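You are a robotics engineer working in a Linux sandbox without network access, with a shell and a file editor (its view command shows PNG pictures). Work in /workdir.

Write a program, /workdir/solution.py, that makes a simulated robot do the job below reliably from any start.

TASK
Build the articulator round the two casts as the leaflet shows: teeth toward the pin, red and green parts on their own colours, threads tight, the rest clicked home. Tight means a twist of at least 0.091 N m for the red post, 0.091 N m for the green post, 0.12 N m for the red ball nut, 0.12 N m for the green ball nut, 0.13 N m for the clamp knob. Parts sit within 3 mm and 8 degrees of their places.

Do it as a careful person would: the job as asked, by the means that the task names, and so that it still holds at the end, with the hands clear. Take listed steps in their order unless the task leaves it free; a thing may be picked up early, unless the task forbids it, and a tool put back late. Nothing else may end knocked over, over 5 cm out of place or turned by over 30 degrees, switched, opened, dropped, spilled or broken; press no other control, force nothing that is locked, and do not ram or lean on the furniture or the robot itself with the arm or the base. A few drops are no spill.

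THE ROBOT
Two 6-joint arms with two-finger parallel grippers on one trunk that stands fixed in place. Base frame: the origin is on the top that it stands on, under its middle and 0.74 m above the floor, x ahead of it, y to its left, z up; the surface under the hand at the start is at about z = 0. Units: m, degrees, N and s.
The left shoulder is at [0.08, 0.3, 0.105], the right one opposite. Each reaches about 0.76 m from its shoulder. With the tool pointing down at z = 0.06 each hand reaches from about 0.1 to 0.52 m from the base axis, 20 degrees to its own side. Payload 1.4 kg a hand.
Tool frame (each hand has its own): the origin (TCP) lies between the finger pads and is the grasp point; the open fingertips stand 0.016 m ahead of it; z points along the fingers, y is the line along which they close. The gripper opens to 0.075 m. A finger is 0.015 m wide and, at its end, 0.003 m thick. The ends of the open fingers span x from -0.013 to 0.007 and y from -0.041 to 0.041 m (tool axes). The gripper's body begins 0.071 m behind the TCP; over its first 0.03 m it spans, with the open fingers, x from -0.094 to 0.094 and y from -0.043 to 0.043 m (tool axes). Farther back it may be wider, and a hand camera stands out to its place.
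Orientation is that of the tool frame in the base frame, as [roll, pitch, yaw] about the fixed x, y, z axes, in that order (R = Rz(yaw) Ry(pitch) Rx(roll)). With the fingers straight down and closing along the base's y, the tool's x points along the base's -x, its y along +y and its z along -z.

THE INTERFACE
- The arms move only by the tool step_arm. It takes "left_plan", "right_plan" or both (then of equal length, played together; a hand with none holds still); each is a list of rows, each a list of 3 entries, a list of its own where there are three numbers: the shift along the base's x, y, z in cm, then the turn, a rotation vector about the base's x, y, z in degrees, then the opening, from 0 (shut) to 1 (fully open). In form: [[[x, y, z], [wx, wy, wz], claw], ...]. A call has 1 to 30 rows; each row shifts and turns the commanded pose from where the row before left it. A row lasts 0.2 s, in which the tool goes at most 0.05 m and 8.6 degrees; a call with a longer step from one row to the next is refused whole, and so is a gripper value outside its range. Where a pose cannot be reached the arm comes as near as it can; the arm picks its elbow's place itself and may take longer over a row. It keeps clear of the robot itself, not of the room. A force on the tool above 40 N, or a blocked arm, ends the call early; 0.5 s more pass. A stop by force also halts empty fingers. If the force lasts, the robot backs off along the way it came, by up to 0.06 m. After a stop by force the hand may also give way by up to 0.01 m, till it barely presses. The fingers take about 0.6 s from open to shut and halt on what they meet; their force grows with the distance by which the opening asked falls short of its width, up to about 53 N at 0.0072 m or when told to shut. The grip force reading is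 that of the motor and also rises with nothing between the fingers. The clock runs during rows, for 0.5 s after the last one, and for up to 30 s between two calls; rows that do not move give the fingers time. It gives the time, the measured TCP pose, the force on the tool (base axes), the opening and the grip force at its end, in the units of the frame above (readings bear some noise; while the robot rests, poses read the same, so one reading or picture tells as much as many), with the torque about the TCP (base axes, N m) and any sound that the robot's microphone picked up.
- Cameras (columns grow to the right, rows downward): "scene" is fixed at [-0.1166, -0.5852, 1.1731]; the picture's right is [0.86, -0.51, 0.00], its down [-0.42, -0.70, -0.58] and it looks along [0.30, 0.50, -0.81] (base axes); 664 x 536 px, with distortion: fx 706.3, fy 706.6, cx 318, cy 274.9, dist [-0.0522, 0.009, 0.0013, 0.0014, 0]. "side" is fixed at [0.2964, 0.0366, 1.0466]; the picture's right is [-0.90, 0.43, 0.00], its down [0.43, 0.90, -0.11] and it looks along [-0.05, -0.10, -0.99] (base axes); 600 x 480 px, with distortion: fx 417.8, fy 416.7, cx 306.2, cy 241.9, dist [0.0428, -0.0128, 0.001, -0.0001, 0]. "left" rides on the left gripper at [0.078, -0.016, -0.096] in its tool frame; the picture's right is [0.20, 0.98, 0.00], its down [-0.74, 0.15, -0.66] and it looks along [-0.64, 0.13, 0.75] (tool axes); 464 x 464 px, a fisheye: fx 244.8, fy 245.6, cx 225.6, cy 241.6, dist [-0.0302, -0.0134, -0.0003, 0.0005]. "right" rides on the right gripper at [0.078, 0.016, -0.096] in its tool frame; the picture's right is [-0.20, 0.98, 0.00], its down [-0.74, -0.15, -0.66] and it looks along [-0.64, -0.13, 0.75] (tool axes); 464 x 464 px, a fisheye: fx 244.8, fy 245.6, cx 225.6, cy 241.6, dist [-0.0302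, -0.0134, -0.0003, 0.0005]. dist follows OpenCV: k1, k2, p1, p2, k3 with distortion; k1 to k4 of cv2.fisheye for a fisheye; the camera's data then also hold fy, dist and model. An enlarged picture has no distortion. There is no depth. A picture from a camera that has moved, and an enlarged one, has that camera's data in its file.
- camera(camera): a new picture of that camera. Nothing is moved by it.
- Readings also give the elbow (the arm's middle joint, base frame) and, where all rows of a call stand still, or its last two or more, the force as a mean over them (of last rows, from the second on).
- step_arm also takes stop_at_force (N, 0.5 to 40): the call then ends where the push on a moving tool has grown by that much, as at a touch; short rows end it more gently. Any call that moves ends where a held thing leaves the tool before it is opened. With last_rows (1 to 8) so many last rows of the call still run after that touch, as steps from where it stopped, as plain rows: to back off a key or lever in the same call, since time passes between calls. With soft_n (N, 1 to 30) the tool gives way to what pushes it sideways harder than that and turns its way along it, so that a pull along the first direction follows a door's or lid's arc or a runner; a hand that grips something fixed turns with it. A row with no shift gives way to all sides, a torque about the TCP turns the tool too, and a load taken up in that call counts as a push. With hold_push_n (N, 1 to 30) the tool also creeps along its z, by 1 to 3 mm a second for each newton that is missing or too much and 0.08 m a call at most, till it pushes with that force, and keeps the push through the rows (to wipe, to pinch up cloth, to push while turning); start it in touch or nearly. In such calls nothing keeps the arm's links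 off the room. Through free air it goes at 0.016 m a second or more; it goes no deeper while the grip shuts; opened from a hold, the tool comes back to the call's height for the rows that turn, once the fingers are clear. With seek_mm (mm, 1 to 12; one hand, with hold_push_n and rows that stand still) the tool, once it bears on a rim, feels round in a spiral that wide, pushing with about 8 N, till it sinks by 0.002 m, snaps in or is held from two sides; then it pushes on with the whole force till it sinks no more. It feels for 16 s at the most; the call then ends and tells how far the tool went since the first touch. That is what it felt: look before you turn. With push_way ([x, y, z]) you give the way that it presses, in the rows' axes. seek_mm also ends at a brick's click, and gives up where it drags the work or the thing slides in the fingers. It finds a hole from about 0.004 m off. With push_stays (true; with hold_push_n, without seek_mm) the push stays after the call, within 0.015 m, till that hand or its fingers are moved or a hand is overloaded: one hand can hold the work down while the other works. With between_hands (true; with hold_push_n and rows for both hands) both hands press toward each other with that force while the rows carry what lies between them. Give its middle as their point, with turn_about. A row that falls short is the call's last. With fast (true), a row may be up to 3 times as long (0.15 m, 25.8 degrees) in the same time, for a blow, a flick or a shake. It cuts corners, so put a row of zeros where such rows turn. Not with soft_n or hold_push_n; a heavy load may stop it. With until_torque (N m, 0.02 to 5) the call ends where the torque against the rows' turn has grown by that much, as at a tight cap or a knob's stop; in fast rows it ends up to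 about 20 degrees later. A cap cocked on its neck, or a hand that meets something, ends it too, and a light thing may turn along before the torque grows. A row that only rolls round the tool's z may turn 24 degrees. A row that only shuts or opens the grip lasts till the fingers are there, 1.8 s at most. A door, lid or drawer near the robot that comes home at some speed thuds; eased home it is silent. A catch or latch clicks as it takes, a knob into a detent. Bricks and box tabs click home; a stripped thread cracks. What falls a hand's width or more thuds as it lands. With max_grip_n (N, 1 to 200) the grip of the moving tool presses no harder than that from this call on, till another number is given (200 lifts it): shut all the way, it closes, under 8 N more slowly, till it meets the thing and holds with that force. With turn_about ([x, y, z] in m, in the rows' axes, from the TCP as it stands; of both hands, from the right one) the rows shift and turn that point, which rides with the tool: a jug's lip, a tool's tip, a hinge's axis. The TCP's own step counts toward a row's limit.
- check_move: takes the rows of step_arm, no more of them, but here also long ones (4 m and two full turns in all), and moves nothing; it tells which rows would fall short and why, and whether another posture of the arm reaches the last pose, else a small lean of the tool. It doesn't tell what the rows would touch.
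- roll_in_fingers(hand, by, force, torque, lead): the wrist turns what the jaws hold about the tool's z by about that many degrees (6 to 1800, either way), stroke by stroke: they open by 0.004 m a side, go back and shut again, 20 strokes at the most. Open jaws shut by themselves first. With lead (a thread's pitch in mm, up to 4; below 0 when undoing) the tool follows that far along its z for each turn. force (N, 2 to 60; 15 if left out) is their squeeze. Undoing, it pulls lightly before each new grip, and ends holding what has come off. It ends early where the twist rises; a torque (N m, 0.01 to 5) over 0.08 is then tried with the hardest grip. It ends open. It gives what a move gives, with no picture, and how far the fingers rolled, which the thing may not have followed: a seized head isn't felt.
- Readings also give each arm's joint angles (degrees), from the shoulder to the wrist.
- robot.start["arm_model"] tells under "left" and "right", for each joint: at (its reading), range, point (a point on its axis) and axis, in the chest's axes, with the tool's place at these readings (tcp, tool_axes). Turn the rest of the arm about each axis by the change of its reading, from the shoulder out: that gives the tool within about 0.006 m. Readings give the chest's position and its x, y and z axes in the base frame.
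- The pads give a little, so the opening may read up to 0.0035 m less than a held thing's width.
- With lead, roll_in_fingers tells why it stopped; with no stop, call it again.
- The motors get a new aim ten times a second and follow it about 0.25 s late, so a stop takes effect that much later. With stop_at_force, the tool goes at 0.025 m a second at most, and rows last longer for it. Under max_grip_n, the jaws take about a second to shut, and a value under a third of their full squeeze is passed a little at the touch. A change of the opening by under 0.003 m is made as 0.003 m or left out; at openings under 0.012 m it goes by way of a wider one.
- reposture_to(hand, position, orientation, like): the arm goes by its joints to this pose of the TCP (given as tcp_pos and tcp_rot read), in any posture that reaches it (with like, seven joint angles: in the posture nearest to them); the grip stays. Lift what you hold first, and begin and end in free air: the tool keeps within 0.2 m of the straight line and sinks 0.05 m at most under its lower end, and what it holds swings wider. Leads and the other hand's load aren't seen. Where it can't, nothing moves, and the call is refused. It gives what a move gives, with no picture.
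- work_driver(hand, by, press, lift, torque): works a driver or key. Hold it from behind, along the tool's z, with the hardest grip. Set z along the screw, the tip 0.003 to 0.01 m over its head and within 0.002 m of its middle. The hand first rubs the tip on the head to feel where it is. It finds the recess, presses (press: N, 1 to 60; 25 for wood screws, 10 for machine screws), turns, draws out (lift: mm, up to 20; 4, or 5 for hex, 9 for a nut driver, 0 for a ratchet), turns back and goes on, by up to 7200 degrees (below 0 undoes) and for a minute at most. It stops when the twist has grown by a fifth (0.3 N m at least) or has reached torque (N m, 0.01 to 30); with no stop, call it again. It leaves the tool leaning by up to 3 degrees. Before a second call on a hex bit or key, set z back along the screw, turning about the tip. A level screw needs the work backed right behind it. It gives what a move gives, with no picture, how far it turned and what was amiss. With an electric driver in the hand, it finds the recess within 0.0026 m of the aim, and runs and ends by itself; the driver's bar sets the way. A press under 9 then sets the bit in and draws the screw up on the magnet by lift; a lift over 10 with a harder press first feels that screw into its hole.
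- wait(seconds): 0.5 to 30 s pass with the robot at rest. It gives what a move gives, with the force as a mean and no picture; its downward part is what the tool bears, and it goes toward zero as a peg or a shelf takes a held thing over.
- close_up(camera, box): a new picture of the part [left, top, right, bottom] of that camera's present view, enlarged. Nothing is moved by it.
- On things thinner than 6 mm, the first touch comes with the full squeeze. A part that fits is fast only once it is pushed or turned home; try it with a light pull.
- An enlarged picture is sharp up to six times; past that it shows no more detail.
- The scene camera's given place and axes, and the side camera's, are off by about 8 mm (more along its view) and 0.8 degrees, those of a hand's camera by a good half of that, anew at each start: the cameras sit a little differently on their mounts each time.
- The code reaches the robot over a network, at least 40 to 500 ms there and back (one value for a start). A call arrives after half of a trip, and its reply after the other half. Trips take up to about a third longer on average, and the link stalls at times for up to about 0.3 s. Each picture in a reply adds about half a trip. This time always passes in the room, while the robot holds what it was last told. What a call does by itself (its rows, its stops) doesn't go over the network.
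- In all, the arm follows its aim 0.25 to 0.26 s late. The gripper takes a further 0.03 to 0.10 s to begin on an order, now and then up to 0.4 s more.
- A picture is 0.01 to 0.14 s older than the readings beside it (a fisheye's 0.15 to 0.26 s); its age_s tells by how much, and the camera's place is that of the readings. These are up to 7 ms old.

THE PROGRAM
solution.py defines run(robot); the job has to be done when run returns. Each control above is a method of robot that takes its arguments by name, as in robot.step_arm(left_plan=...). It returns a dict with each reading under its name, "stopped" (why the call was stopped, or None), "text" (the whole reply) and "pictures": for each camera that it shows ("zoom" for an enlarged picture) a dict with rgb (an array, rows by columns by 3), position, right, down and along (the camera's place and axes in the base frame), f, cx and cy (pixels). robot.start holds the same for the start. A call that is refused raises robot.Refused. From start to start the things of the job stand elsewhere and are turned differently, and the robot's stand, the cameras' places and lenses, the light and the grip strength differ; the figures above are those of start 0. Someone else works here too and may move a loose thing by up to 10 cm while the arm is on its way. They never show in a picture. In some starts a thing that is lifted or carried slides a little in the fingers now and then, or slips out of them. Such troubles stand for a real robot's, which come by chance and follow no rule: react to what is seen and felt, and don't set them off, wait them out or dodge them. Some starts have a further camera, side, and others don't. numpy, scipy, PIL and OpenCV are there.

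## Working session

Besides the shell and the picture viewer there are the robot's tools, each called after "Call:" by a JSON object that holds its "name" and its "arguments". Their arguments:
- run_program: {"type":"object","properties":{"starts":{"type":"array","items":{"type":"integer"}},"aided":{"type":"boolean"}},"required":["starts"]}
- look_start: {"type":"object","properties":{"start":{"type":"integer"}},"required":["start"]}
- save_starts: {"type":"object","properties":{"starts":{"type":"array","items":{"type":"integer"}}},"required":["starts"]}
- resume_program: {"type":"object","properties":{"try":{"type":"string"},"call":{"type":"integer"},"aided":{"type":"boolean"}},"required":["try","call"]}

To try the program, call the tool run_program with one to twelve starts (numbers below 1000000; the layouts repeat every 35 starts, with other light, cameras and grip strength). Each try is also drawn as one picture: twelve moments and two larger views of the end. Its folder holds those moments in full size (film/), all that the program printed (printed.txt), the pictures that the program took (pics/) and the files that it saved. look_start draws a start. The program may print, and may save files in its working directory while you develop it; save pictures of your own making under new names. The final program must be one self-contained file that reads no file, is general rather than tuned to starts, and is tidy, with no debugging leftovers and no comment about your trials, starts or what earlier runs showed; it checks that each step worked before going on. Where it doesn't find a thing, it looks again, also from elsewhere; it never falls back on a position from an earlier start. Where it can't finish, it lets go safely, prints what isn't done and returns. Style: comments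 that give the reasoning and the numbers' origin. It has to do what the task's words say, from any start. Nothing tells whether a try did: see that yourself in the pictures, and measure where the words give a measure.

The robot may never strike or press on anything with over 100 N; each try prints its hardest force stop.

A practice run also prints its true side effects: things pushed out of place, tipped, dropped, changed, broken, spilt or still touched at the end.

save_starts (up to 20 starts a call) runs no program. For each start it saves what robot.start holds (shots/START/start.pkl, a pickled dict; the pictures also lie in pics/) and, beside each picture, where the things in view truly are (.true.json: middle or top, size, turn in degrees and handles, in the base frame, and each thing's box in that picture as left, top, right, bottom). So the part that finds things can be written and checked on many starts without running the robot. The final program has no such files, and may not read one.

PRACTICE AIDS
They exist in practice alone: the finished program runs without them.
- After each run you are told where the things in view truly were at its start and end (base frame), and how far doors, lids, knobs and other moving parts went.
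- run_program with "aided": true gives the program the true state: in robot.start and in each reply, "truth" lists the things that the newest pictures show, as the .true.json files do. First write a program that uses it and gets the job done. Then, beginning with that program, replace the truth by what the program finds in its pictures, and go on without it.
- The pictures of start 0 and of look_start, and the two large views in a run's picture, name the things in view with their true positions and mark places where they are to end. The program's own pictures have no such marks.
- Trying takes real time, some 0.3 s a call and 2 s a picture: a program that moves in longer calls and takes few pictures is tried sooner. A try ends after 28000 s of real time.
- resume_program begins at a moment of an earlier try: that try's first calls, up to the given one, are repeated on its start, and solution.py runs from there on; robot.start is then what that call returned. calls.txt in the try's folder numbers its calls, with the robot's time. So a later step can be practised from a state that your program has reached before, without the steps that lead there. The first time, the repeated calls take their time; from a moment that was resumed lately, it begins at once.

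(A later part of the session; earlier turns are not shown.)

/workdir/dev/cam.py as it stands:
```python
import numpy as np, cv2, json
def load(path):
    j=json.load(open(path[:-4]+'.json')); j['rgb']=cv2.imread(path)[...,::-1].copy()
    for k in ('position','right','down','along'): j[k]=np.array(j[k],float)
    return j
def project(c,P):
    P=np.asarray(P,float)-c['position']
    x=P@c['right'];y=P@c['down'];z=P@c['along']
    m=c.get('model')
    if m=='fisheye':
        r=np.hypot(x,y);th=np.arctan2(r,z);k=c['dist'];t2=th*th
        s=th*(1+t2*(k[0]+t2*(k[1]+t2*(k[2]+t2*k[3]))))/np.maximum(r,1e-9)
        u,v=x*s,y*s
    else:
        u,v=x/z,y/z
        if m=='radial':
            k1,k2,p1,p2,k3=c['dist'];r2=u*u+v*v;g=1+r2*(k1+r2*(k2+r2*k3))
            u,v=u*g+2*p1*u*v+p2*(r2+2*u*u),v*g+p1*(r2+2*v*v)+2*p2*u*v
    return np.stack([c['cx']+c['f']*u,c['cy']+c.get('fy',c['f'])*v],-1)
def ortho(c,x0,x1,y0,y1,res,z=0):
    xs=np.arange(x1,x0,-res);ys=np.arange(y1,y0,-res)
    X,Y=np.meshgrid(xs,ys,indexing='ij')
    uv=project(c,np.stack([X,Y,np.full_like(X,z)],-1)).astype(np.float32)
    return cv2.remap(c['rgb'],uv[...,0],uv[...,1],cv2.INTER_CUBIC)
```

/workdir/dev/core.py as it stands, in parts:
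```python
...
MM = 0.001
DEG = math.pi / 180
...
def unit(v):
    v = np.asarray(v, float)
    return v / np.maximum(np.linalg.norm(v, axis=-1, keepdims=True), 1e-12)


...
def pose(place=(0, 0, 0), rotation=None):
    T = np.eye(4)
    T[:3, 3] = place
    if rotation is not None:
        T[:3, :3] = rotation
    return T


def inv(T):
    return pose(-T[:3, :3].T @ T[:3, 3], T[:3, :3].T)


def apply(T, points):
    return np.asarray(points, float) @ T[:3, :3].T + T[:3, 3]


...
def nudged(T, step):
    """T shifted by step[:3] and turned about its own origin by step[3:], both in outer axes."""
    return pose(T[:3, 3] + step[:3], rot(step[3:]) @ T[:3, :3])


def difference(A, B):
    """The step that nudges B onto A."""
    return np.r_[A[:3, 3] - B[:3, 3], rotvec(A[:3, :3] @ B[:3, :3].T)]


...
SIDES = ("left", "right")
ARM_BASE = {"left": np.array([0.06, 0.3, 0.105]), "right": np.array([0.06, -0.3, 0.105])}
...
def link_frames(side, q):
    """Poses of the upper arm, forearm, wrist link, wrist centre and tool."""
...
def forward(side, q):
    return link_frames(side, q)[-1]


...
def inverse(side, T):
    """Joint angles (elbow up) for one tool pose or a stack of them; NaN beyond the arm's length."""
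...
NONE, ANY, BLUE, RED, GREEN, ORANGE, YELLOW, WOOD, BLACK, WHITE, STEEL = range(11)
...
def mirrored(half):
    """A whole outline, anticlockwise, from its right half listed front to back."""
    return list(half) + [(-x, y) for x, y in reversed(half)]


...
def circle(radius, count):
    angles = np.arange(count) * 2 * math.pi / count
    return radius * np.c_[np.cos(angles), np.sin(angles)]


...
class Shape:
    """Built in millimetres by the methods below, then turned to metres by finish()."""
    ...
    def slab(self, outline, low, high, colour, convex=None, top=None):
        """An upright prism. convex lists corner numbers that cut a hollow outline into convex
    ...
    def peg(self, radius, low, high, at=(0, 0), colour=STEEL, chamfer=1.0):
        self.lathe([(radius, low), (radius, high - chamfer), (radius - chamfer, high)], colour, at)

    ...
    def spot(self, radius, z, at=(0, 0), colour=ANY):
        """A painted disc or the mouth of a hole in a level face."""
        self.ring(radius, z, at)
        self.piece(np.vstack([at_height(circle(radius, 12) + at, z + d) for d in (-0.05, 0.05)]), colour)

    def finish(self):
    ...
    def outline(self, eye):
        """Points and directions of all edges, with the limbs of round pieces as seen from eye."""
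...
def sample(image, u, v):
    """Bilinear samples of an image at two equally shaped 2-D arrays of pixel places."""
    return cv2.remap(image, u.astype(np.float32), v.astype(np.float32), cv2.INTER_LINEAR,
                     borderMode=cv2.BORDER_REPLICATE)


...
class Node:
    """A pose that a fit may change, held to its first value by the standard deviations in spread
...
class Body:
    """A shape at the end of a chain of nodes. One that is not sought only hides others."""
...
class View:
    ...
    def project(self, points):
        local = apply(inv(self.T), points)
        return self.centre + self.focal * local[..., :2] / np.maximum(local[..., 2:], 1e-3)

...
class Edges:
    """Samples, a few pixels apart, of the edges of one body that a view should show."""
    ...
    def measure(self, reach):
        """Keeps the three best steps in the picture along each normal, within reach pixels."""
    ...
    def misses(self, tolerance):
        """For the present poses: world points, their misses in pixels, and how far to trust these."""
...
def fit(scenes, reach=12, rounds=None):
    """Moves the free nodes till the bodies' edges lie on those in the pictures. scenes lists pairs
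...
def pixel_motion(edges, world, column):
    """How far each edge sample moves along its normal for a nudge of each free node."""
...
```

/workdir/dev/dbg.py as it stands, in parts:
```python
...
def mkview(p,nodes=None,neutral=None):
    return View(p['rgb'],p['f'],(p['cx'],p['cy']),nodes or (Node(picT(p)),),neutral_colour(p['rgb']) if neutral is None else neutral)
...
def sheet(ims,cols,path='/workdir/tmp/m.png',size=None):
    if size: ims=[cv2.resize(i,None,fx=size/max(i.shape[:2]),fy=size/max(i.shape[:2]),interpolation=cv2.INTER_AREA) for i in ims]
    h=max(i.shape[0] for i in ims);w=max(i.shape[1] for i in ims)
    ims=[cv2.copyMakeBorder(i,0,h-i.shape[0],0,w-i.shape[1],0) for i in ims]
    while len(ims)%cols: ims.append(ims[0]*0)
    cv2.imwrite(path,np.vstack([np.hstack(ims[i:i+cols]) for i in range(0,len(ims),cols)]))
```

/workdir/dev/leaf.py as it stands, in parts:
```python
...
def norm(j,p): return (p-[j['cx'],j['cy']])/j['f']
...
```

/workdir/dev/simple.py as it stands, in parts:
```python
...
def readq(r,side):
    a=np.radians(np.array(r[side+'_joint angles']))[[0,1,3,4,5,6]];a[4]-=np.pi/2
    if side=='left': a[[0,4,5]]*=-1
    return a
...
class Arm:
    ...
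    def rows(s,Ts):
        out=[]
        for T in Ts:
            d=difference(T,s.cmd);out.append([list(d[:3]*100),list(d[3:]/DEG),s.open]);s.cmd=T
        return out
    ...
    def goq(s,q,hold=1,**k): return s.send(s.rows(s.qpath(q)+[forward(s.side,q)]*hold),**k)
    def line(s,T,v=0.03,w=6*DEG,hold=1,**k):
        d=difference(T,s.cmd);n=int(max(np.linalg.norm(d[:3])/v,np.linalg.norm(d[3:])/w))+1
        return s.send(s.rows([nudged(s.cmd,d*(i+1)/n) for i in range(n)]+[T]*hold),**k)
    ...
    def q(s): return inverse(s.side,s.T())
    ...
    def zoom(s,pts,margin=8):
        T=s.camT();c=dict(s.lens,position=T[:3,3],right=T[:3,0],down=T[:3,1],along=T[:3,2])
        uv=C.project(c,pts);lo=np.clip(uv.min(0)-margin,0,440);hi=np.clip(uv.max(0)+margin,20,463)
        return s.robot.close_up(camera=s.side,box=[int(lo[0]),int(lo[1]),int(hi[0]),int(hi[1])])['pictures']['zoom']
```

View /workdir/tmp/m.png

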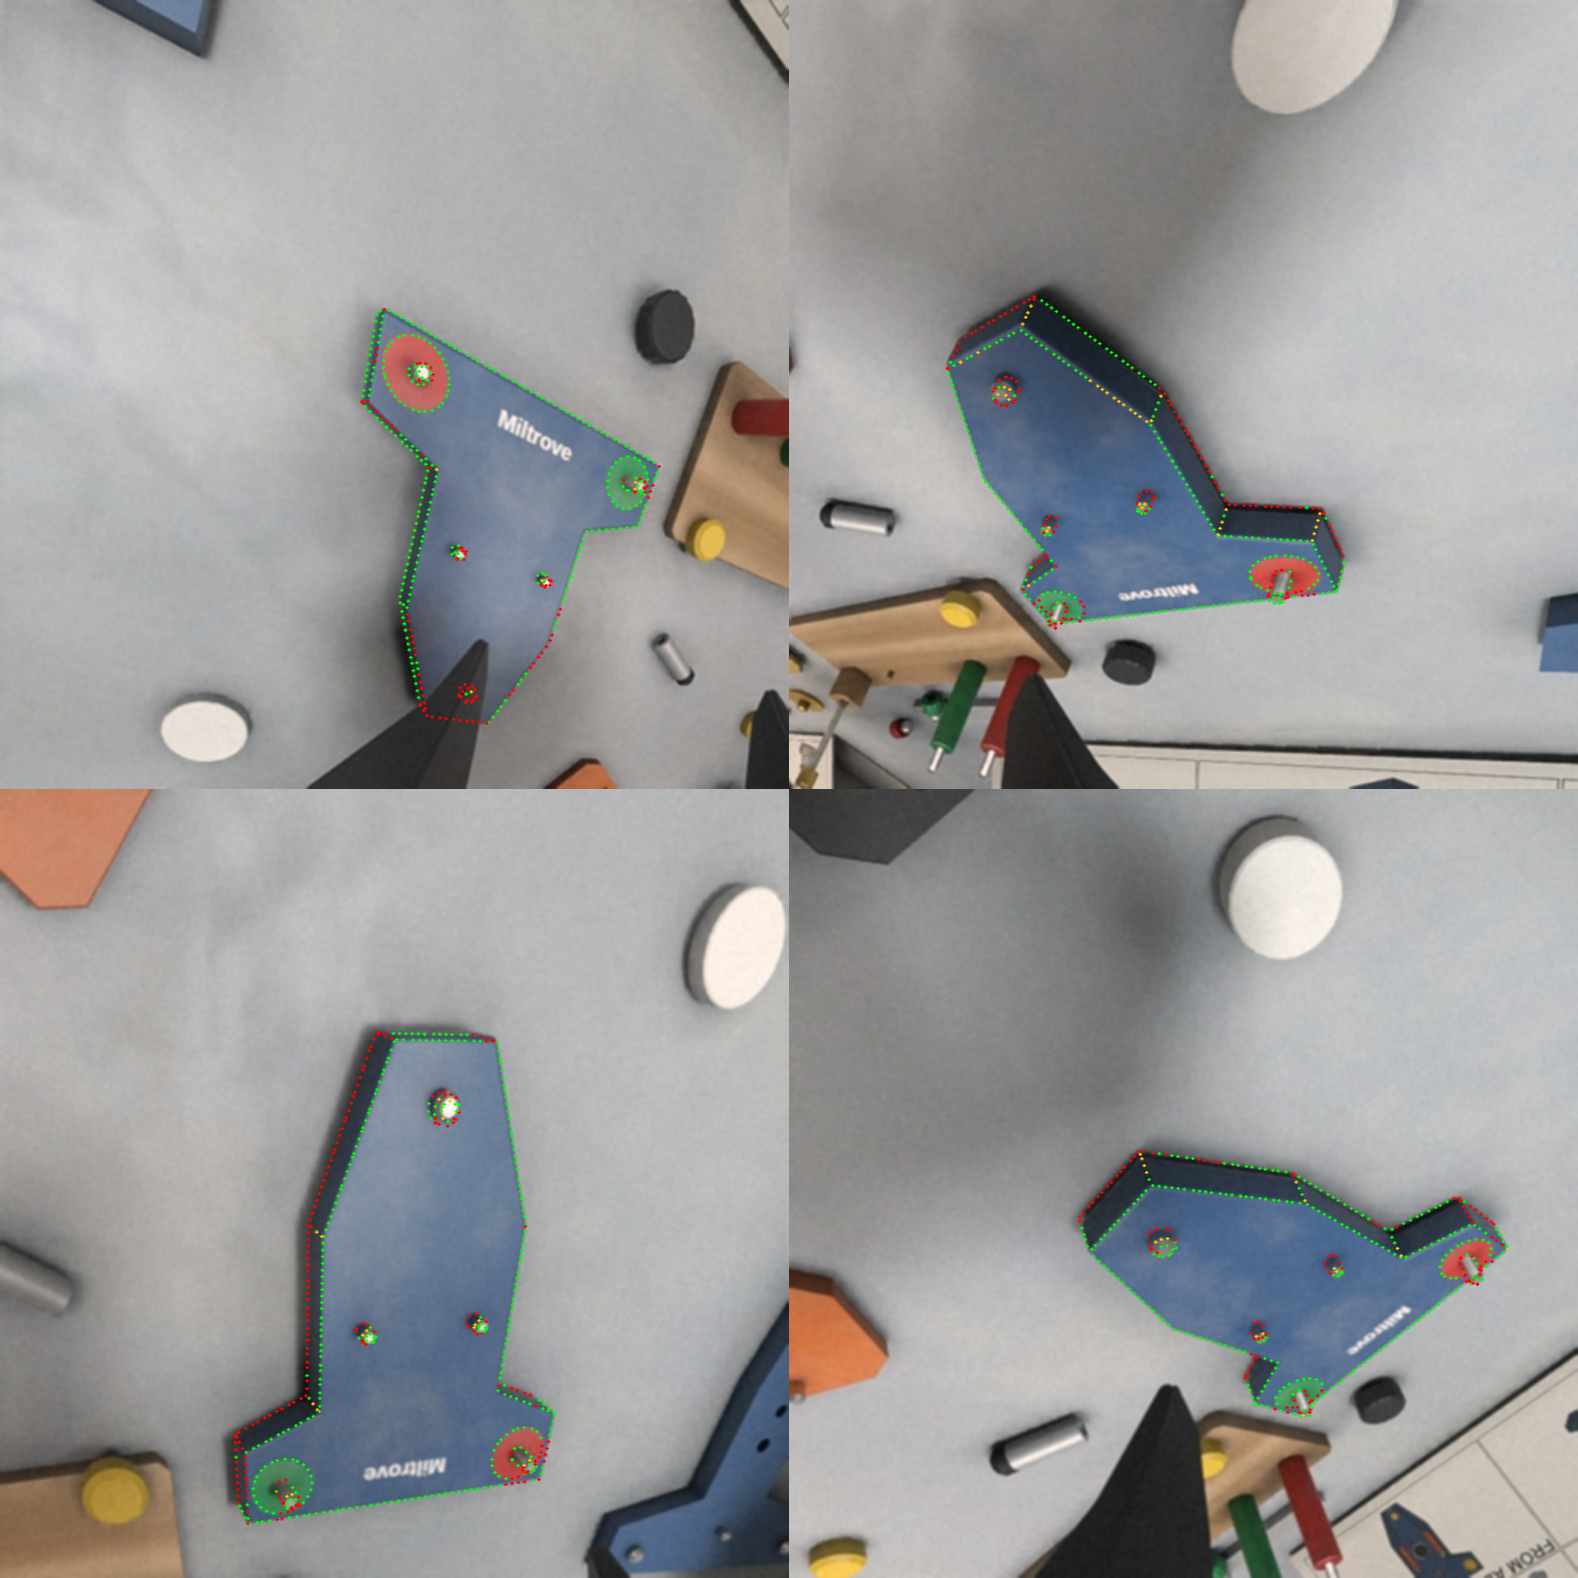

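```bash
cd /workdir; cat > dev/shapefit.py <<'EOF'
from dbg import *
from scipy.spatial import cKDTree
def shapefit(build,p,sig,items,iters=6,verbose=True,reach=4):
    """items: list of (view, chain nodes for body, occluders); p dict of params, sig dict of prior sd"""
    p=dict(p);p0=dict(p);names=list(sig)
    for it in range(iters):
        sh=build(**p);H=np.diag([sig[n]**-2. for n in names]);g=H@np.array([p0[n]-p[n] for n in names])
        pert={}
        for n in names: pert[n]=[(d,build(**dict(p,**{n:p[n]+d}))) for d in(0.02,-0.02)]
        sc=[]
        for v,nodes,occ in items:
            b=Body(sh,*nodes);r=fit([(v,[b]+occ)],rounds=[reach,3]);sc.append(r[nodes[-1]][0])
            e=Edges(v,b,[b]+occ,2.5);e.measure(reach)
            if len(e.points)<10: continue
            w,miss,tr=e.misses(1.5 if it>1 else 2.5)
            free=[n for n in list(v.nodes)+list(nodes) if n.information is not None];col={n:6*i for i,n in enumerate(free)}
            A=pixel_motion(e,w,col);T=b.T;eye=(v.T[:3,3]-T[:3,3])@T[:3,:3];P=sh.outline(eye)[0];idx=cKDTree(P).query(e.points)[1]
            B=np.zeros((len(w),len(names)))
            for k,n in enumerate(names):
                for d,s2 in pert[n]:
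                    P2=s2.outline(eye)[0]
                    if len(P2)==len(P) and abs(P2-P).max()<0.3*MM:
                        B[:,k]=((v.project(apply(T,P2[idx]))-v.project(w))*e.normals).sum(1)/d;break
            N=(A.T*tr)@A;pa=(A.T*tr)@miss
            for n,k in col.items(): N[k:k+6,k:k+6]+=n.information;pa[k:k+6]+=n.information@difference(n.prior,n.T)
            C=(B.T*tr)@A;Ni=np.linalg.inv(N)
            H+=(B.T*tr)@B-C@Ni@C.T;g+=(B.T*tr)@miss-C@Ni@pa
        d=np.linalg.solve(H,g)
        for n,x in zip(names,d): p[n]+=float(np.clip(x*1.3,-1,1))
    sd=np.sqrt(np.diag(np.linalg.inv(H)))
    if verbose: print(' '.join(f'{n}={p[n]:.2f}({s:.2f})' for n,s in zip(names,sd)),'| score',np.round(np.sort(sc),2)[[0,len(sc)//2,-1]])
    return p
EOF
cat > dev/sf1.py <<'EOF'
import sys,time; sys.path.insert(0,'/workdir/dev')
from shapefit import *
def build(h=15,a=16,b=36,c=-30,d=28,e=40,sy=56,sx=50,dx=21,dy=0,py=-64,rs=11.5,hs=27,hd=22,hp=21,W=64,back=70):
    s = Shape()
    s.slab(mirrored([(a, -80), (b, c), (b, d), (W, e), (W, back)]), 0, h, BLUE,convex=[[0, 1, 2, 7, 8, 9], [2, 3, 4, 5, 6, 7]])
    for g, colour in ((-1, RED), (1, GREEN)):
        s.spot(rs, h, (g*sx, sy), colour);s.peg(3, h, hs, (g*sx, sy));s.peg(2.5, h, hd, (g*dx, dy))
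    s.peg(4, h, hp, (0, py), chamfer=1.5)
    return s.finish()
O=pickle.load(open('/workdir/tmp/cal1.pkl','rb'));L=pickle.load(open('/workdir/runs/007_start28/log.pkl','rb'))+pickle.load(open('/workdir/runs/007_start63/log.pkl','rb'))
items=[]
for o,l in zip(O,L):
    cam=Node(o['T'],[.02]*3+[6*DEG]*3);items.append((mkview(l['pic'],(cam,)),(Node(l['F']@pose([0,0.005,0])),),[]))
import inspect
p={k:v.default for k,v in inspect.signature(build).parameters.items()}
p=shapefit(build,p,{k:2. for k in p if k!='W'},items[::2],iters=8)
sh=build(**p)
for o,(v,n,_) in zip(O,items):
    fit([(v,[Body(sh,*n)])],rounds=[5,3,3]);o['T']=v.nodes[0].T;o['cov']=v.nodes[0].covariance
pickle.dump(O,open('/workdir/tmp/cal2.pkl','wb'))
EOF
time python3 dev/sf1.py
cat > dev/cal3.py <<'EOF'
import sys; sys.path.insert(0,'/workdir/dev')
from dbg import *
from scipy.optimize import least_squares
O=pickle.load(open('/workdir/tmp/cal2.pkl','rb'))
def grav(side,q):
    fr=link_frames(side,q);J=[]
    pts=[(1.4,apply(fr[0],[0,0,.13]),1),(1.0,apply(fr[1],[0,0,.13]),2),(.45,apply(fr[2],[-.03,0,.06]),3),(.4,apply(fr[3],[0,0,.01]),4),(.6,apply(fr[4],[-.035,0,-.08]),5)]
    P=[ARM_BASE[side]]+[T[:3,3] for T in(fr[0],fr[1],fr[2],fr[3],fr[3])];A=[Z,fr[0][:3,1],fr[0][:3,1],fr[0][:3,1],fr[3][:3,0],fr[3][:3,2]]
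    return np.array([sum(np.cross(p-P[j],-Z*9.81*m)@A[j] for m,p,l in pts if l>=j) for j in range(6)])
for s in (28,63):
  for side in SIDES:
    D=[o for o in O if o['s']==s and o['side']==side]
    for o in D: o['g']=grav(side,o['q']);o['W']=np.linalg.cholesky(np.linalg.inv(o['cov']+np.diag([.0003]*3+[.05*DEG]*3)**2)).T;o['m']=inv(o['tool'])@o['T0']
    def res(x,mode,raw=False):
        out=[]
        for o in D:
            dq=x[:6].copy()
            if 'd' in mode: dq+=x[12:18]*np.sign(o['qc']-o['q0'])
            if 'g' in mode: dq+=x[18:24]*o['g']
            if 's' in mode: dq+=x[24:30]*np.tanh(o['g']/0.1)
            if 'k' in mode: dq+=x[30:36]*(o['q']-np.array([0,0,1.6,1.2,0,0]))
            T=forward(side,o['q']+dq)@nudged(o['m'],x[6:12])
            d=difference(o['T'],T);out.append(d if raw else o['W']@d)
        return np.array(out) if raw else np.r_[np.concatenate(out),x/np.r_[[.1]*6,[.005]*3,[.01]*3,[.05]*24]]
    for mode in ('','d','g','s','k','dgsk'):
        r=least_squares(res,np.zeros(36),args=(mode,),loss='soft_l1');x=r.x;e=res(x,mode,True)
        print(s,side,mode,'cost %.0f'%r.cost,'dq',x[:6]/DEG,'mount',x[6:9]/MM,x[9:12]/DEG,'rms',e[:,:3].std(0)/MM,e[:,3:].std(0)/DEG)
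        for k,i in zip('dgsk',(12,18,24,30)):
            if k in mode: print('       ',k,x[i:i+6]/DEG)
EOF
python3 dev/cal3.py
```

```text
h=12.04(0.02) a=15.83(0.02) b=35.91(0.02) c=-30.12(0.06) d=28.16(0.06) e=40.42(0.07) sy=56.53(0.07) sx=50.23(0.02) dx=21.13(0.03) dy=0.08(0.05) py=-64.33(0.03) rs=11.45(0.02) hs=23.28(0.05) hd=19.37(0.05) hp=18.46(0.05) back=69.92(0.08) | score [0.54 0.65 0.79]
28 left  cost 285 dq [-1.1  -0.22  0.96 -2.17 -0.84  3.91] mount [ 0.22 -2.36 -5.85] [-0.69 -0.    0.42] rms [2.3  2.94 2.19] [0.54 0.43 0.23]
28 left d cost 240 dq [-1.18 -0.13  1.02 -2.3  -0.92  3.88] mount [ 0.75 -2.16 -6.35] [-0.68 -0.11  0.4 ] rms [1.93 2.81 2.08] [0.55 0.37 0.21]
        d [-0.17  0.02  0.01 -0.02 -0.04 -0.12]
28 left g cost 258 dq [-1.2  -0.95 -1.18 -1.62 -0.96  3.83] mount [ 0.73 -2.02 -1.55] [-0.61 -0.07  0.41] rms [1.89 3.09 1.88] [0.59 0.32 0.24]
        g [-0.    0.11  0.28  0.49  1.25  5.41]
28 left s cost 279 dq [-1.11 -0.19  0.74 -1.98 -0.85  3.89] mount [ 0.6  -2.36 -5.41] [-0.7  -0.07  0.43] rms [2.21 2.98 2.21] [0.56 0.39 0.24]
        s [ 0.   -0.05  0.18 -0.15  0.    0.62]
28 left k cost 256 dq [-1.53 -0.15  0.42 -1.62 -0.95  3.9 ] mount [ 1.02 -2.35 -3.31] [-0.64 -0.2   0.35] rms [1.85 3.14 1.96] [0.61 0.31 0.21]
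        k [-0.43  0.65  0.19 -0.24 -0.69 -0.06]
28 left dgsk cost 210 dq [-1.45  1.62 -3.91 -0.75 -1.07  3.75] mount [ 1.14 -1.89 -2.99] [-0.62 -0.19  0.38] rms [1.62 3.   1.77] [0.63 0.3  0.2 ]
        d [-0.14 -0.05 -0.01 -0.06 -0.02 -0.12]
        g [ 0.   -0.39  0.94  0.11  1.37  0.04]
        s [-0.    0.39 -0.84 -0.79 -0.11  0.23]
        k [-0.17  4.14  0.25  1.   -0.28  0.04]
28 right  cost 261 dq [-0.48  0.3   1.15 -0.11  1.13  2.78] mount [ 9.36 -0.54 -2.45] [-0.06 -0.42  0.08] rms [1.87 1.52 1.58] [0.29 0.33 0.24]
28 right d cost 222 dq [-0.4   0.37  1.03 -0.02  1.14  2.81] mount [ 9.62 -0.68 -2.16] [ 0.03 -0.43  0.09] rms [1.94 1.36 1.51] [0.3  0.34 0.18]
        d [-0.14 -0.    0.04 -0.04 -0.03 -0.09]
28 right g cost 242 dq [-0.45  0.32 -1.45  0.15  1.18  2.79] mount [ 9.15 -0.58 -3.52] [-0.06 -0.38  0.09] rms [1.77 1.48 1.33] [0.25 0.3  0.22]
        g [ 0.    0.02  0.49 -0.63 -0.85  2.34]
28 right s cost 254 dq [-0.49  0.3   1.04 -4.16  1.14  2.77] mount [ 9.28 -0.54 -3.54] [-0.04 -0.39  0.08] rms [1.75 1.52 1.53] [0.28 0.3  0.22]
        s [ 0.    0.07  0.26  3.84 -0.12  0.21]
28 right k cost 249 dq [-0.39  0.38  1.04 -0.1   1.12  2.77] mount [ 9.31 -0.67 -2.72] [-0.01 -0.37  0.09] rms [1.81 1.41 1.47] [0.27 0.32 0.22]
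        k [-0.1   0.38  0.34  0.02  0.18 -0.06]
28 right dgsk cost 184 dq [ -0.43   0.84  -1.62 -11.42   1.16   2.82] mount [ 9.2  -0.84 -3.18] [ 0.04 -0.43  0.08] rms [1.68 1.26 1.3 ] [0.25 0.3  0.17]
        d [-0.15 -0.05 -0.   -0.1  -0.02 -0.07]
        g [-0.   -0.08  0.54 -0.93 -5.18  0.15]
        s [ 0.    0.21 -0.39 12.03  0.58 -0.05]
        k [ 0.05  1.22  0.53  0.39 -0.56 -0.03]
63 left  cost 307 dq [-0.96 -0.49  1.75 -2.55 -0.78  4.13] mount [ 0.23 -5.05 -3.74] [-0.65 -0.34  0.03] rms [2.15 2.25 2.62] [0.45 0.47 0.22]
63 left d cost 254 dq [-1.   -0.53  1.65 -2.44 -0.85  4.1 ] mount [ 0.67 -4.9  -2.94] [-0.61 -0.42  0.  ] rms [1.78 2.01 2.57] [0.43 0.37 0.14]
        d [-0.16  0.06 -0.   -0.02 -0.13 -0.17]
63 left g cost 264 dq [-1.04 -1.29  0.31 -1.97 -0.89  4.03] mount [ 0.78 -4.66  0.43] [-0.56 -0.39  0.05] rms [1.67 2.18 2.34] [0.46 0.37 0.23]
        g [-0.    0.12  0.16  0.38  1.26  8.23]
63 left s cost 297 dq [-0.96 -0.43  1.28 -1.71 -0.77  4.12] mount [ 0.69 -5.06 -2.64] [-0.66 -0.4   0.03] rms [2.   2.17 2.63] [0.44 0.41 0.22]
        s [-0.   -0.11  0.32 -0.66  0.05  0.81]
63 left k cost 273 dq [-1.17 -0.61  1.21 -1.87 -0.89  4.01] mount [ 0.73 -4.52 -0.28] [-0.53 -0.44  0.04] rms [1.62 2.17 2.42] [0.46 0.35 0.24]
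        k [-0.14  0.99  0.25 -0.13 -0.69 -0.11]
63 left dgsk cost 212 dq [-1.12  0.49 -2.   -0.98 -0.99  3.93] mount [ 0.94 -4.75 -0.8 ] [-0.59 -0.43  0.04] rms [1.56 2.03 2.32] [0.47 0.35 0.12]
        d [-0.14 -0.04 -0.02 -0.08 -0.07 -0.17]
        g [-0.   -0.19  0.68  0.14  0.7   0.05]
        s [-0.    0.12 -0.48 -0.99 -0.04  0.56]
        k [ 0.01  2.8   0.34  1.18 -0.21  0.08]
63 right  cost 268 dq [-0.4   0.36  1.21 -0.12  1.11  2.61] mount [ 7.67 -0.8  -7.21] [-0.16 -0.44  0.05] rms [1.92 1.84 1.64] [0.32 0.34 0.32]
63 right d cost 213 dq [-0.34  0.38  1.11 -0.06  1.11  2.62] mount [ 7.86 -0.98 -6.81] [-0.11 -0.44  0.05] rms [2.   1.6  1.61] [0.3  0.37 0.21]
        d [-0.14 -0.02 -0.01 -0.09 -0.09 -0.22]
63 right g cost 247 dq [-0.38  0.21 -1.17  0.1   1.16  2.62] mount [ 7.47 -0.68 -7.75] [-0.16 -0.38  0.05] rms [1.81 1.79 1.48] [0.3  0.32 0.29]
        g [ 0.    0.03  0.45 -0.5  -0.52  4.75]
63 right s cost 258 dq [-0.42  0.33  1.04 -2.98  1.11  2.6 ] mount [ 7.72 -0.7  -7.86] [-0.14 -0.43  0.04] rms [1.85 1.85 1.62] [0.32 0.33 0.29]
        s [-0.    0.08  0.26  2.71 -0.08  0.52]
63 right k cost 245 dq [-0.45  0.29  1.1  -0.03  1.11  2.6 ] mount [ 7.61 -0.78 -6.51] [-0.14 -0.37  0.04] rms [1.86 1.74 1.59] [0.31 0.34 0.26]
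        k [ 0.05  0.49  0.28 -0.14  0.11 -0.13]
63 right dgsk cost 175 dq [ -0.42  -0.18  -0.29 -10.95   1.12   2.63] mount [ 7.3  -0.99 -7.13] [-0.07 -0.37  0.05] rms [1.72 1.49 1.42] [0.26 0.33 0.19]
        d [-0.16 -0.05 -0.01 -0.12 -0.09 -0.17]
        g [ 0.    0.13  0.25 -0.64 -4.52  0.08]
        s [ 0.   -0.05 -0.07 11.41  0.6  -0.24]
        k [ 0.13 -0.19  0.63  0.37 -0.25 -0.1 ]
real	0m17.233s
user	0m28.226s
sys	0m1.416s
```

```bash
cd /workdir; cat > solution.py <<'EOF'
import sys; sys.path.insert(0,'/workdir/dev')
from simple import *
from dbg import picT
def run(robot):
    S=robot.start;out=[]
    a=Arm(robot,'left');c=S['pictures']['side']
    def fz(cam,p,h):
        c=S['pictures'][cam];u,v=C.project(c,p);h=h*c['f']/np.linalg.norm(p-c['position'])
        return robot.close_up(camera=cam,box=[int(u-h*1.25),int(v-h),int(u+h*1.25),int(v+h)])['pictures']['zoom']
    dq=np.array([-1.1,-0.3,1.2,-2.3,-0.8,4.0])*DEG
    p=np.array([0.33,0.05,0.33])
    view=unit(p-c['position'])
    z=unit(np.cross(view,np.cross([0.7,-0.7,0],view)))
    for name,x in(('x',view),('y',np.cross(z,view)),('y2',-np.cross(z,view))):
        T=pose(p,np.c_[x,np.cross(z,x),z]);q=inverse('left',T);print(name,q/DEG)
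        for o in(1,0.3):
            a.open=o;a.goq(q-dq,hold=4)
            Tt=forward('left',a.q()+dq)
            out.append((name,o,Tt,a.r['left_gripper_width'],fz('side',apply(Tt,[-0.01,0,-0.02]),0.055),fz('side',apply(Tt,[-0.02,0,-0.09]),0.14),fz('scene',apply(Tt,[-0.01,0,-0.02]),0.06)))
    T=forward('left',np.array([-40,10,85,60,0,0])*DEG)
    a.goq(inverse('left',T))
    for o in(1,0.6,0.25,0):
        a.open=o;a.goq(inverse('left',T),hold=5)
        out.append(('own',o,a.T(),a.r['left_gripper_width'],a.zoom(apply(a.T(),[[0,-0.045*o-.015,0.02],[0,0.045*o+.015,0.02],[0,0,-0.04]]),4)))
    pickle.dump(out,open('fing.pkl','wb'))
EOF
```

```text
(no output)
```

Call:
{"name": "run_program", "arguments": {"starts": [20], "aided": true}}

```text
start 20: the program ran to its end; ended at 40 s after 34 calls; force stops 0; side effects: none; picture: runs/008_start20/film.png
truly, at the start (base frame, m): lower articulator frame middle [0.218, -0.023, 0.014], turned -98.0 degrees; black mounting plate middle [0.148, 0.153, 0.007], turned 148.0 degrees; yellow lower cast middle [-0.014, 0.152, 0.017], turned -15.0 degrees; blue upper cast middle [0.24, -0.185, 0.021], turned 109.0 degrees; orange mounting plate middle [0.054, -0.137, 0.015], turned 156.0 degrees; cross bar middle [0.405, -0.06, 0.004], turned -12.0 degrees; upper articulator frame middle [0.337, 0.158, 0.01], turned -6.0 degrees; guide pin middle [0.364, -0.304, 0.061], turned -90.0 degrees; pin table middle [0.393, -0.031, 0.005], turned -119.0 degrees; red post middle [0.364, -0.136, 0.05], turned -90.0 degrees; green post middle [0.364, -0.178, 0.05], turned -90.0 degrees; red ball nut middle [0.459, -0.264, 0.009], turned 139.0 degrees; green ball nut middle [0.436, -0.171, 0.009], turned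 -177.0 degrees; clamp knob middle [0.151, -0.251, 0.007], turned 129.0 degrees; joint cap middle [0.238, -0.259, 0.006], turned 161.0 degrees; joint cap middle [0.406, -0.101, 0.006], turned 59.0 degrees
truly, at the end (base frame, m): lower articulator frame middle [0.218, -0.023, 0.014], turned -98.0 degrees; black mounting plate middle [0.148, 0.153, 0.007], turned 148.0 degrees; yellow lower cast middle [-0.014, 0.152, 0.017], turned -15.0 degrees; blue upper cast middle [0.24, -0.185, 0.021], turned 109.0 degrees; orange mounting plate middle [0.054, -0.137, 0.015], turned 156.0 degrees; cross bar middle [0.405, -0.06, 0.004], turned -12.0 degrees; upper articulator frame middle [0.337, 0.158, 0.01], turned -6.0 degrees; guide pin middle [0.364, -0.304, 0.061], turned -90.0 degrees; pin table middle [0.393, -0.031, 0.005], turned -119.0 degrees; red post middle [0.364, -0.136, 0.05], turned -90.0 degrees; green post middle [0.364, -0.178, 0.05], turned -90.0 degrees; red ball nut middle [0.459, -0.264, 0.009], turned 139.0 degrees; green ball nut middle [0.436, -0.171, 0.009], turned -177.0 degrees; clamp knob middle [0.151, -0.251, 0.007], turned 129.0 degrees; joint cap middle [0.238, -0.259, 0.006], turned 161.0 degrees; joint cap middle [0.406, -0.101, 0.006], turned 59.0 degrees
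x [-42.01 -34.26 136.75 -22.67   6.24  17.27]
y [-50.07 -30.26 147.53 -37.39  -1.7  108.69]
y2 [-27.22 -28.98 140.81 -32.66  20.78 -75.5 ]
```

```bash
cd /workdir; cat > dev/fg1.py <<'EOF'
import sys,glob; sys.path.insert(0,'/workdir/dev')
from dbg import *
D=pickle.load(open(sorted(glob.glob('runs/*/fing.pkl'))[-1],'rb'))
def ortho(p,T,ax,c,half,n=520):
    v=mkview(p);g=np.linspace(-half,half,n);A,B=np.meshgrid(g,g)
    P=np.zeros((n,n,3));P[...,ax]=A;P[...,2]=B;P+=c
    uv=v.project(apply(T,P));im=sample(v.image,uv[...,0],uv[...,1])
    im=(255*(im/255).clip(0,1)**0.6).astype(np.uint8)[...,::-1].copy()
    st=0.01 if half<0.08 else 0.02
    for k in np.arange(-20,21)*st:
        x=int((k-c[ax]+half)/2/half*(n-1));y=int((k-c[2]+half)/2/half*(n-1))
        col=(0,0,255) if abs(k)<1e-6 else (0,255,255)
        cv2.line(im,(x,0),(x,8),col);cv2.line(im,(0,y),(8,y),col);cv2.putText(im,'%d'%round(k*1000),(x-8,20),0,0.33,col);cv2.putText(im,'%d'%round(k*1000),(10,y+3),0,0.33,col)
        for k2 in np.arange(-20,21)*st: cv2.circle(im,(x,int((k2-c[2]+half)/2/half*(n-1))),1,col,-1)
    return im
ims=[]
for i in (0,2,4): d=D[i];ims.append(ortho(d[5],d[2],1 if d[0]=='x' else 0,np.array([-0.0,0,-0.09]),0.14))
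for i in (1,3,5): d=D[i];ims.append(ortho(d[4],d[2],1 if d[0]=='x' else 0,np.array([-0.0,0,-0.025]),0.055))
for d in (D[6],D[8],D[9]): ims.append(cv2.resize((255*(d[4]['rgb']/255)**0.6).astype(np.uint8)[...,::-1],(520,520)));print(d[3])
sheet(ims,3)
EOF
python3 dev/fg1.py
```

```text
0.0748
0.0187
0.0
```

View /workdir/tmp/m.png

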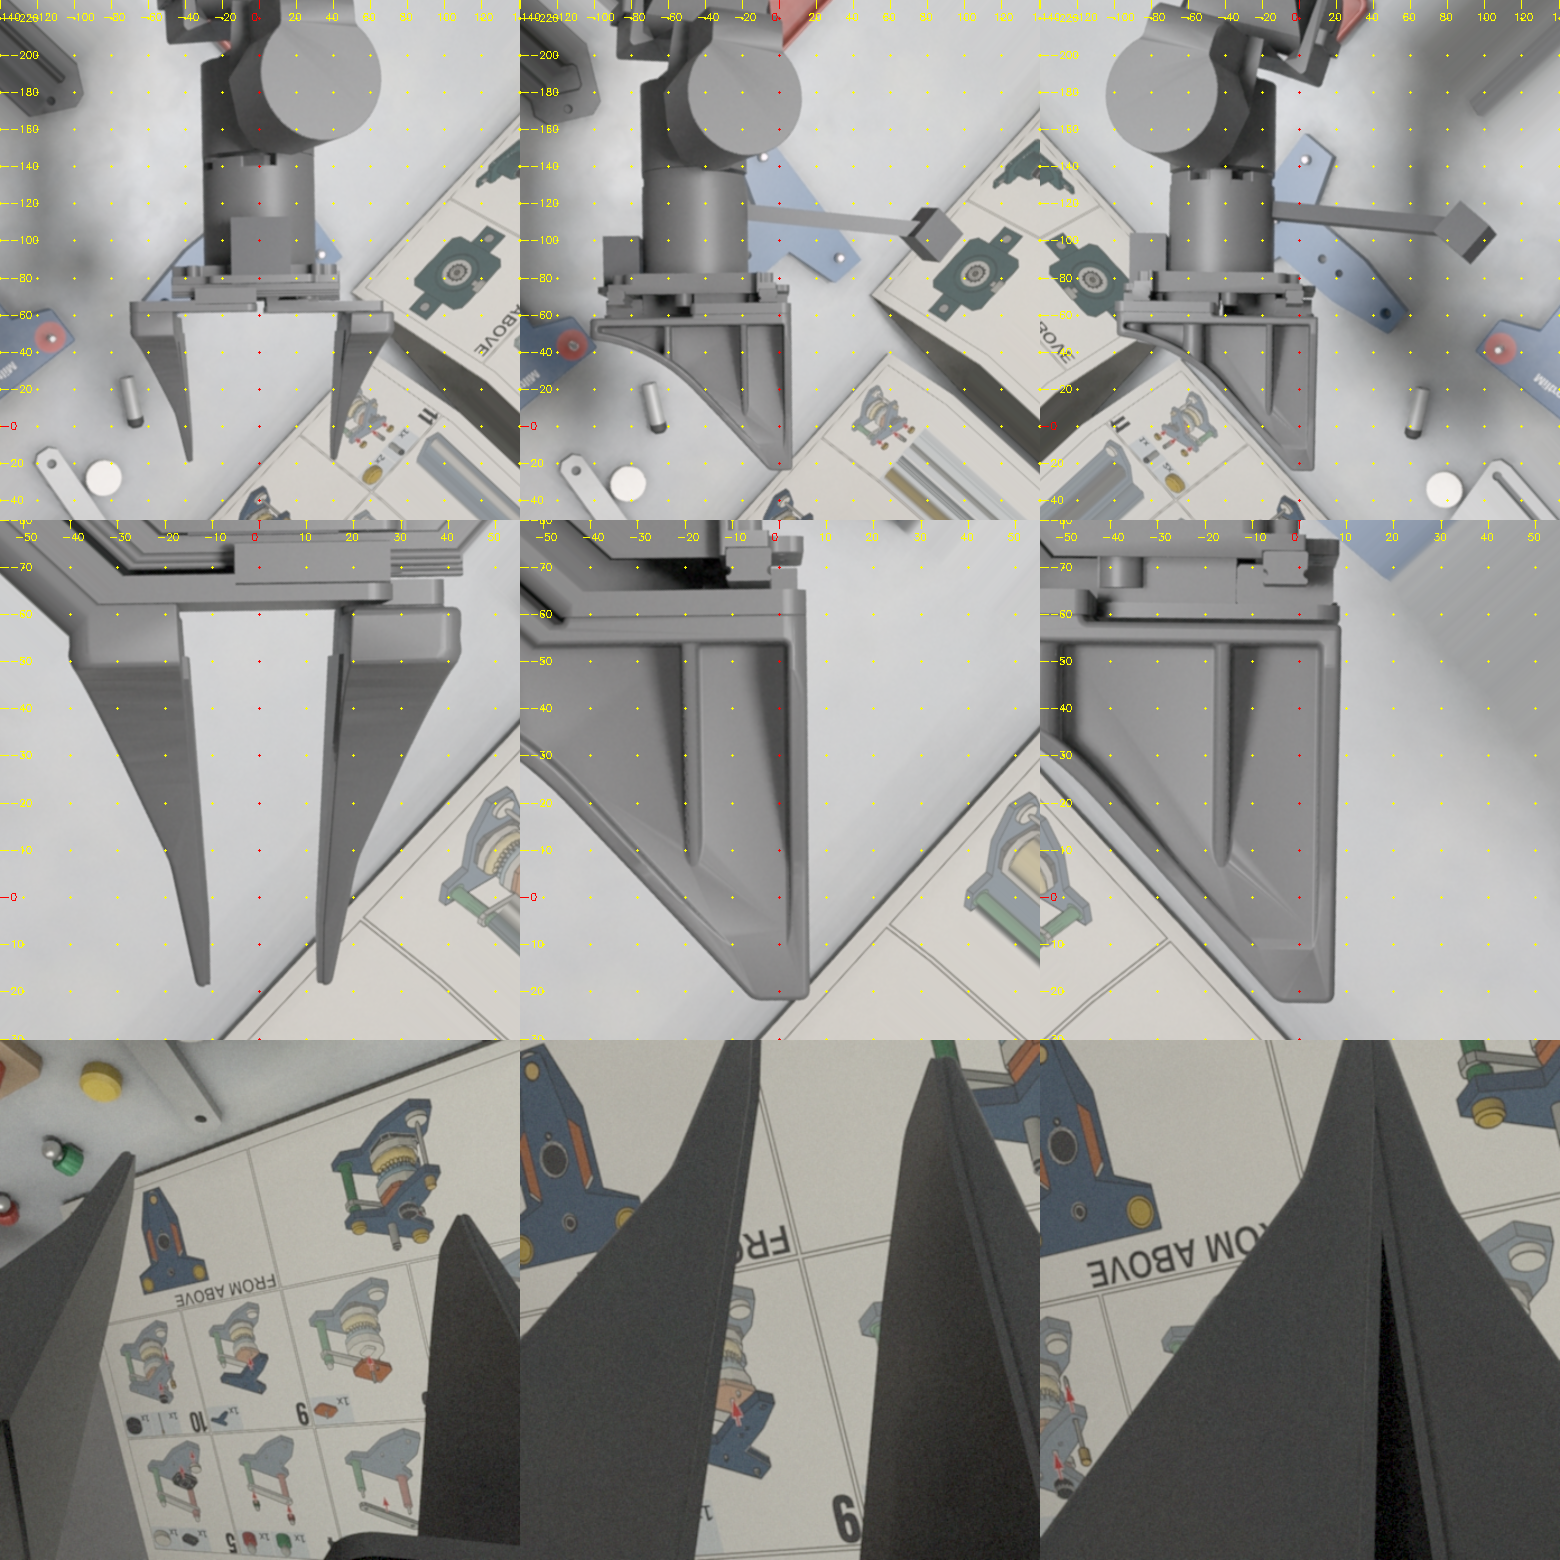

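```bash
cd /workdir; cat > solution.py <<'EOF'
import sys; sys.path.insert(0,'/workdir/dev')
from simple import *
np.set_printoptions(precision=2,suppress=True,linewidth=200)
LAG=np.array([.35,.7,1.,.9,.95,.8])*DEG
def run(robot):
    rng=np.random.default_rng(0);log=[]
    A={s:Arm(robot,s) for s in SIDES}
    def both(qs):
        plans={s+'_plan':A[s].rows([forward(s,q) for q in qs[s]]) for s in SIDES}
        r=robot.step_arm(**plans)
        for s in SIDES: A[s].r=r
        return {s:(A[s].q()+readq(r,s))/2 for s in SIDES},r
    Q={'left':np.array([-35,5,100,75,0,30])*DEG,'right':np.array([35,5,100,75,0,-30])*DEG}
    for s in SIDES: A[s].goq(Q[s],hold=2)
    def rec(tag,q,r): log.append((tag,{s:(inverse(s,A[s].cmd),q[s],A[s].T(),r[s+'_wrist_force'],r[s+'_torque']) for s in SIDES},r['clock']))
    # slow staircase of all joints
    for rep in range(2):
        for k in list(range(0,10))+list(range(10,-10,-1))+list(range(-10,0)):
            q,r=both({s:[Q[s]+LAG*k*0.2] for s in SIDES});rec('stair',q,r)
    # dither
    for amp,n in ((2.0,8),(2.0,14),(1.5,6)):
      for rep in range(8):
        T={s:Q[s]+rng.uniform(-1,1,6)*DEG for s in SIDES}
        q,r=both({s:[T[s]+LAG*amp*(-1)**i*(1-0.7*i/n) for i in range(n)]+[T[s]] for s in SIDES});rec('dither%g_%d'%(amp,n),q,r)
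    for rep in range(8):
        T={s:Q[s]+rng.uniform(-1,1,6)*DEG for s in SIDES};n=8
        q,r=both({s:[T[s]+LAG*1.7*(-1)**i*(1-0.6*i/n) for i in range(n) for _ in(0,1)]+[T[s]] for s in SIDES});rec('slowdither',q,r)
    # hold: creep
    q,r=both({s:[T[s]+LAG*3]*2 for s in SIDES});rec('creep',q,r)
    for i in range(4):
        q,r=both({s:[T[s]+LAG*3]*8 for s in SIDES});rec('creep',q,r)
    pickle.dump(log,open('fr.pkl','wb'))
EOF
```

```text
(no output)
```

Call:
{"name": "run_program", "arguments": {"starts": [20], "aided": true}}

```text
start 20: the program crashed; ended at 70 s after 83 calls; force stops 0; side effects: none; picture: runs/009_start20/film.png
truly, at the start (base frame, m): lower articulator frame middle [0.218, -0.023, 0.014], turned -98.0 degrees; black mounting plate middle [0.148, 0.153, 0.007], turned 148.0 degrees; yellow lower cast middle [-0.014, 0.152, 0.017], turned -15.0 degrees; blue upper cast middle [0.24, -0.185, 0.021], turned 109.0 degrees; orange mounting plate middle [0.054, -0.137, 0.015], turned 156.0 degrees; cross bar middle [0.405, -0.06, 0.004], turned -12.0 degrees; upper articulator frame middle [0.337, 0.158, 0.01], turned -6.0 degrees; guide pin middle [0.364, -0.304, 0.061], turned -90.0 degrees; pin table middle [0.393, -0.031, 0.005], turned -119.0 degrees; red post middle [0.364, -0.136, 0.05], turned -90.0 degrees; green post middle [0.364, -0.178, 0.05], turned -90.0 degrees; red ball nut middle [0.459, -0.264, 0.009], turned 139.0 degrees; green ball nut middle [0.436, -0.171, 0.009], turned -177.0 degrees; clamp knob middle [0.151, -0.251, 0.007], turned 129.0 degrees; joint cap middle [0.238, -0.259, 0.006], turned 161.0 degrees; joint cap middle [0.406, -0.101, 0.006], turned 59.0 degrees
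truly, at the end (base frame, m): lower articulator frame middle [0.218, -0.023, 0.014], turned -98.0 degrees; black mounting plate middle [0.148, 0.153, 0.007], turned 148.0 degrees; yellow lower cast middle [-0.014, 0.152, 0.017], turned -15.0 degrees; blue upper cast middle [0.24, -0.185, 0.021], turned 109.0 degrees; orange mounting plate middle [0.054, -0.137, 0.015], turned 156.0 degrees; cross bar middle [0.405, -0.06, 0.004], turned -12.0 degrees; upper articulator frame middle [0.337, 0.158, 0.01], turned -6.0 degrees; guide pin middle [0.364, -0.304, 0.061], turned -90.0 degrees; pin table middle [0.393, -0.031, 0.005], turned -119.0 degrees; red post middle [0.364, -0.136, 0.05], turned -90.0 degrees; green post middle [0.364, -0.178, 0.05], turned -90.0 degrees; red ball nut middle [0.459, -0.264, 0.009], turned 139.0 degrees; green ball nut middle [0.436, -0.171, 0.009], turned -177.0 degrees; clamp knob middle [0.151, -0.251, 0.007], turned 129.0 degrees; joint cap middle [0.238, -0.259, 0.006], turned 161.0 degrees; joint cap middle [0.406, -0.101, 0.006], turned 59.0 degrees
Traceback (most recent call last):
  File "solution.py", line 24, in run
    q,r=both({s:[T[s]+LAG*amp*(-1)**i*(1-0.7*i/n) for i in range(n)]+[T[s]] for s in SIDES});rec('dither%g_%d'%(amp,n),q,r)
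        ~~~~^^^^^^^^^^^^^^^^^^^^^^^^^^^^^^^^^^^^^^^^^^^^^^^^^^^^^^^^^^^^^^^^^^^^^^^^^^^^^^^^
  File "solution.py", line 10, in both
    r=robot.step_arm(**plans)
Refused: row 2 steps farther than a row can; nothing moved
```

```bash
cd /workdir; cat > dev/fr1.py <<'EOF'
import sys,glob; sys.path.insert(0,'/workdir/dev')
from dbg import *
D=pickle.load(open(sorted(glob.glob('runs/*/fr.pkl'))[-1],'rb'))
S=[d for d in D if d[0]=='stair']
im=np.full((800,1500,3),255,np.uint8)
for r,s in enumerate(SIDES):
    c=np.array([d[1][s][0] for d in S]);q=np.array([d[1][s][1] for d in S]);c0=c[0]
    for j in range(6):
        o=np.array([125+250*j,200+400*r]);P=np.c_[(c[:,j]-c0[j])/DEG*55,-(q[:,j]-c0[j])/DEG*110]+o
        cv2.line(im,(o[0]-120,o[1]),(o[0]+120,o[1]),(200,200,200));cv2.line(im,(o[0],o[1]-190),(o[0],o[1]+190),(200,200,200))
        cv2.polylines(im,[P[:40].astype(np.int32)],False,(255,0,0));cv2.polylines(im,[P[40:].astype(np.int32)],False,(0,0,255))
        for p in P: cv2.circle(im,(int(p[0]),int(p[1])),2,(0,0,0),-1)
cv2.imwrite('tmp/m.png',im)
for tag in dict.fromkeys(d[0] for d in D):
    if tag=='stair': continue
    E=np.array([(d[1][s][1]-d[1][s][0])/DEG for s in SIDES for d in D if d[0]==tag]);P=np.array([difference(d[1][s][2],forward(s,d[1][s][0]))[:3]/MM for s in SIDES for d in D if d[0]==tag])
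    print(tag,'mean',E.mean(0),'sd',E.std(0),'tcp',P.mean(0),P.std(0))
    if tag=='creep': print(np.c_[E,P])
EOF
python3 dev/fr1.py
```

```text
Traceback (most recent call last):
  File "/workdir/dev/fr1.py", line 3, in <module>
    D=pickle.load(open(sorted(glob.glob('runs/*/fr.pkl'))[-1],'rb'))
                       ~~~~~~~~~~~~~~~~~~~~~~~~~~~~~~~~~~^^^^
IndexError: list index out of range
```

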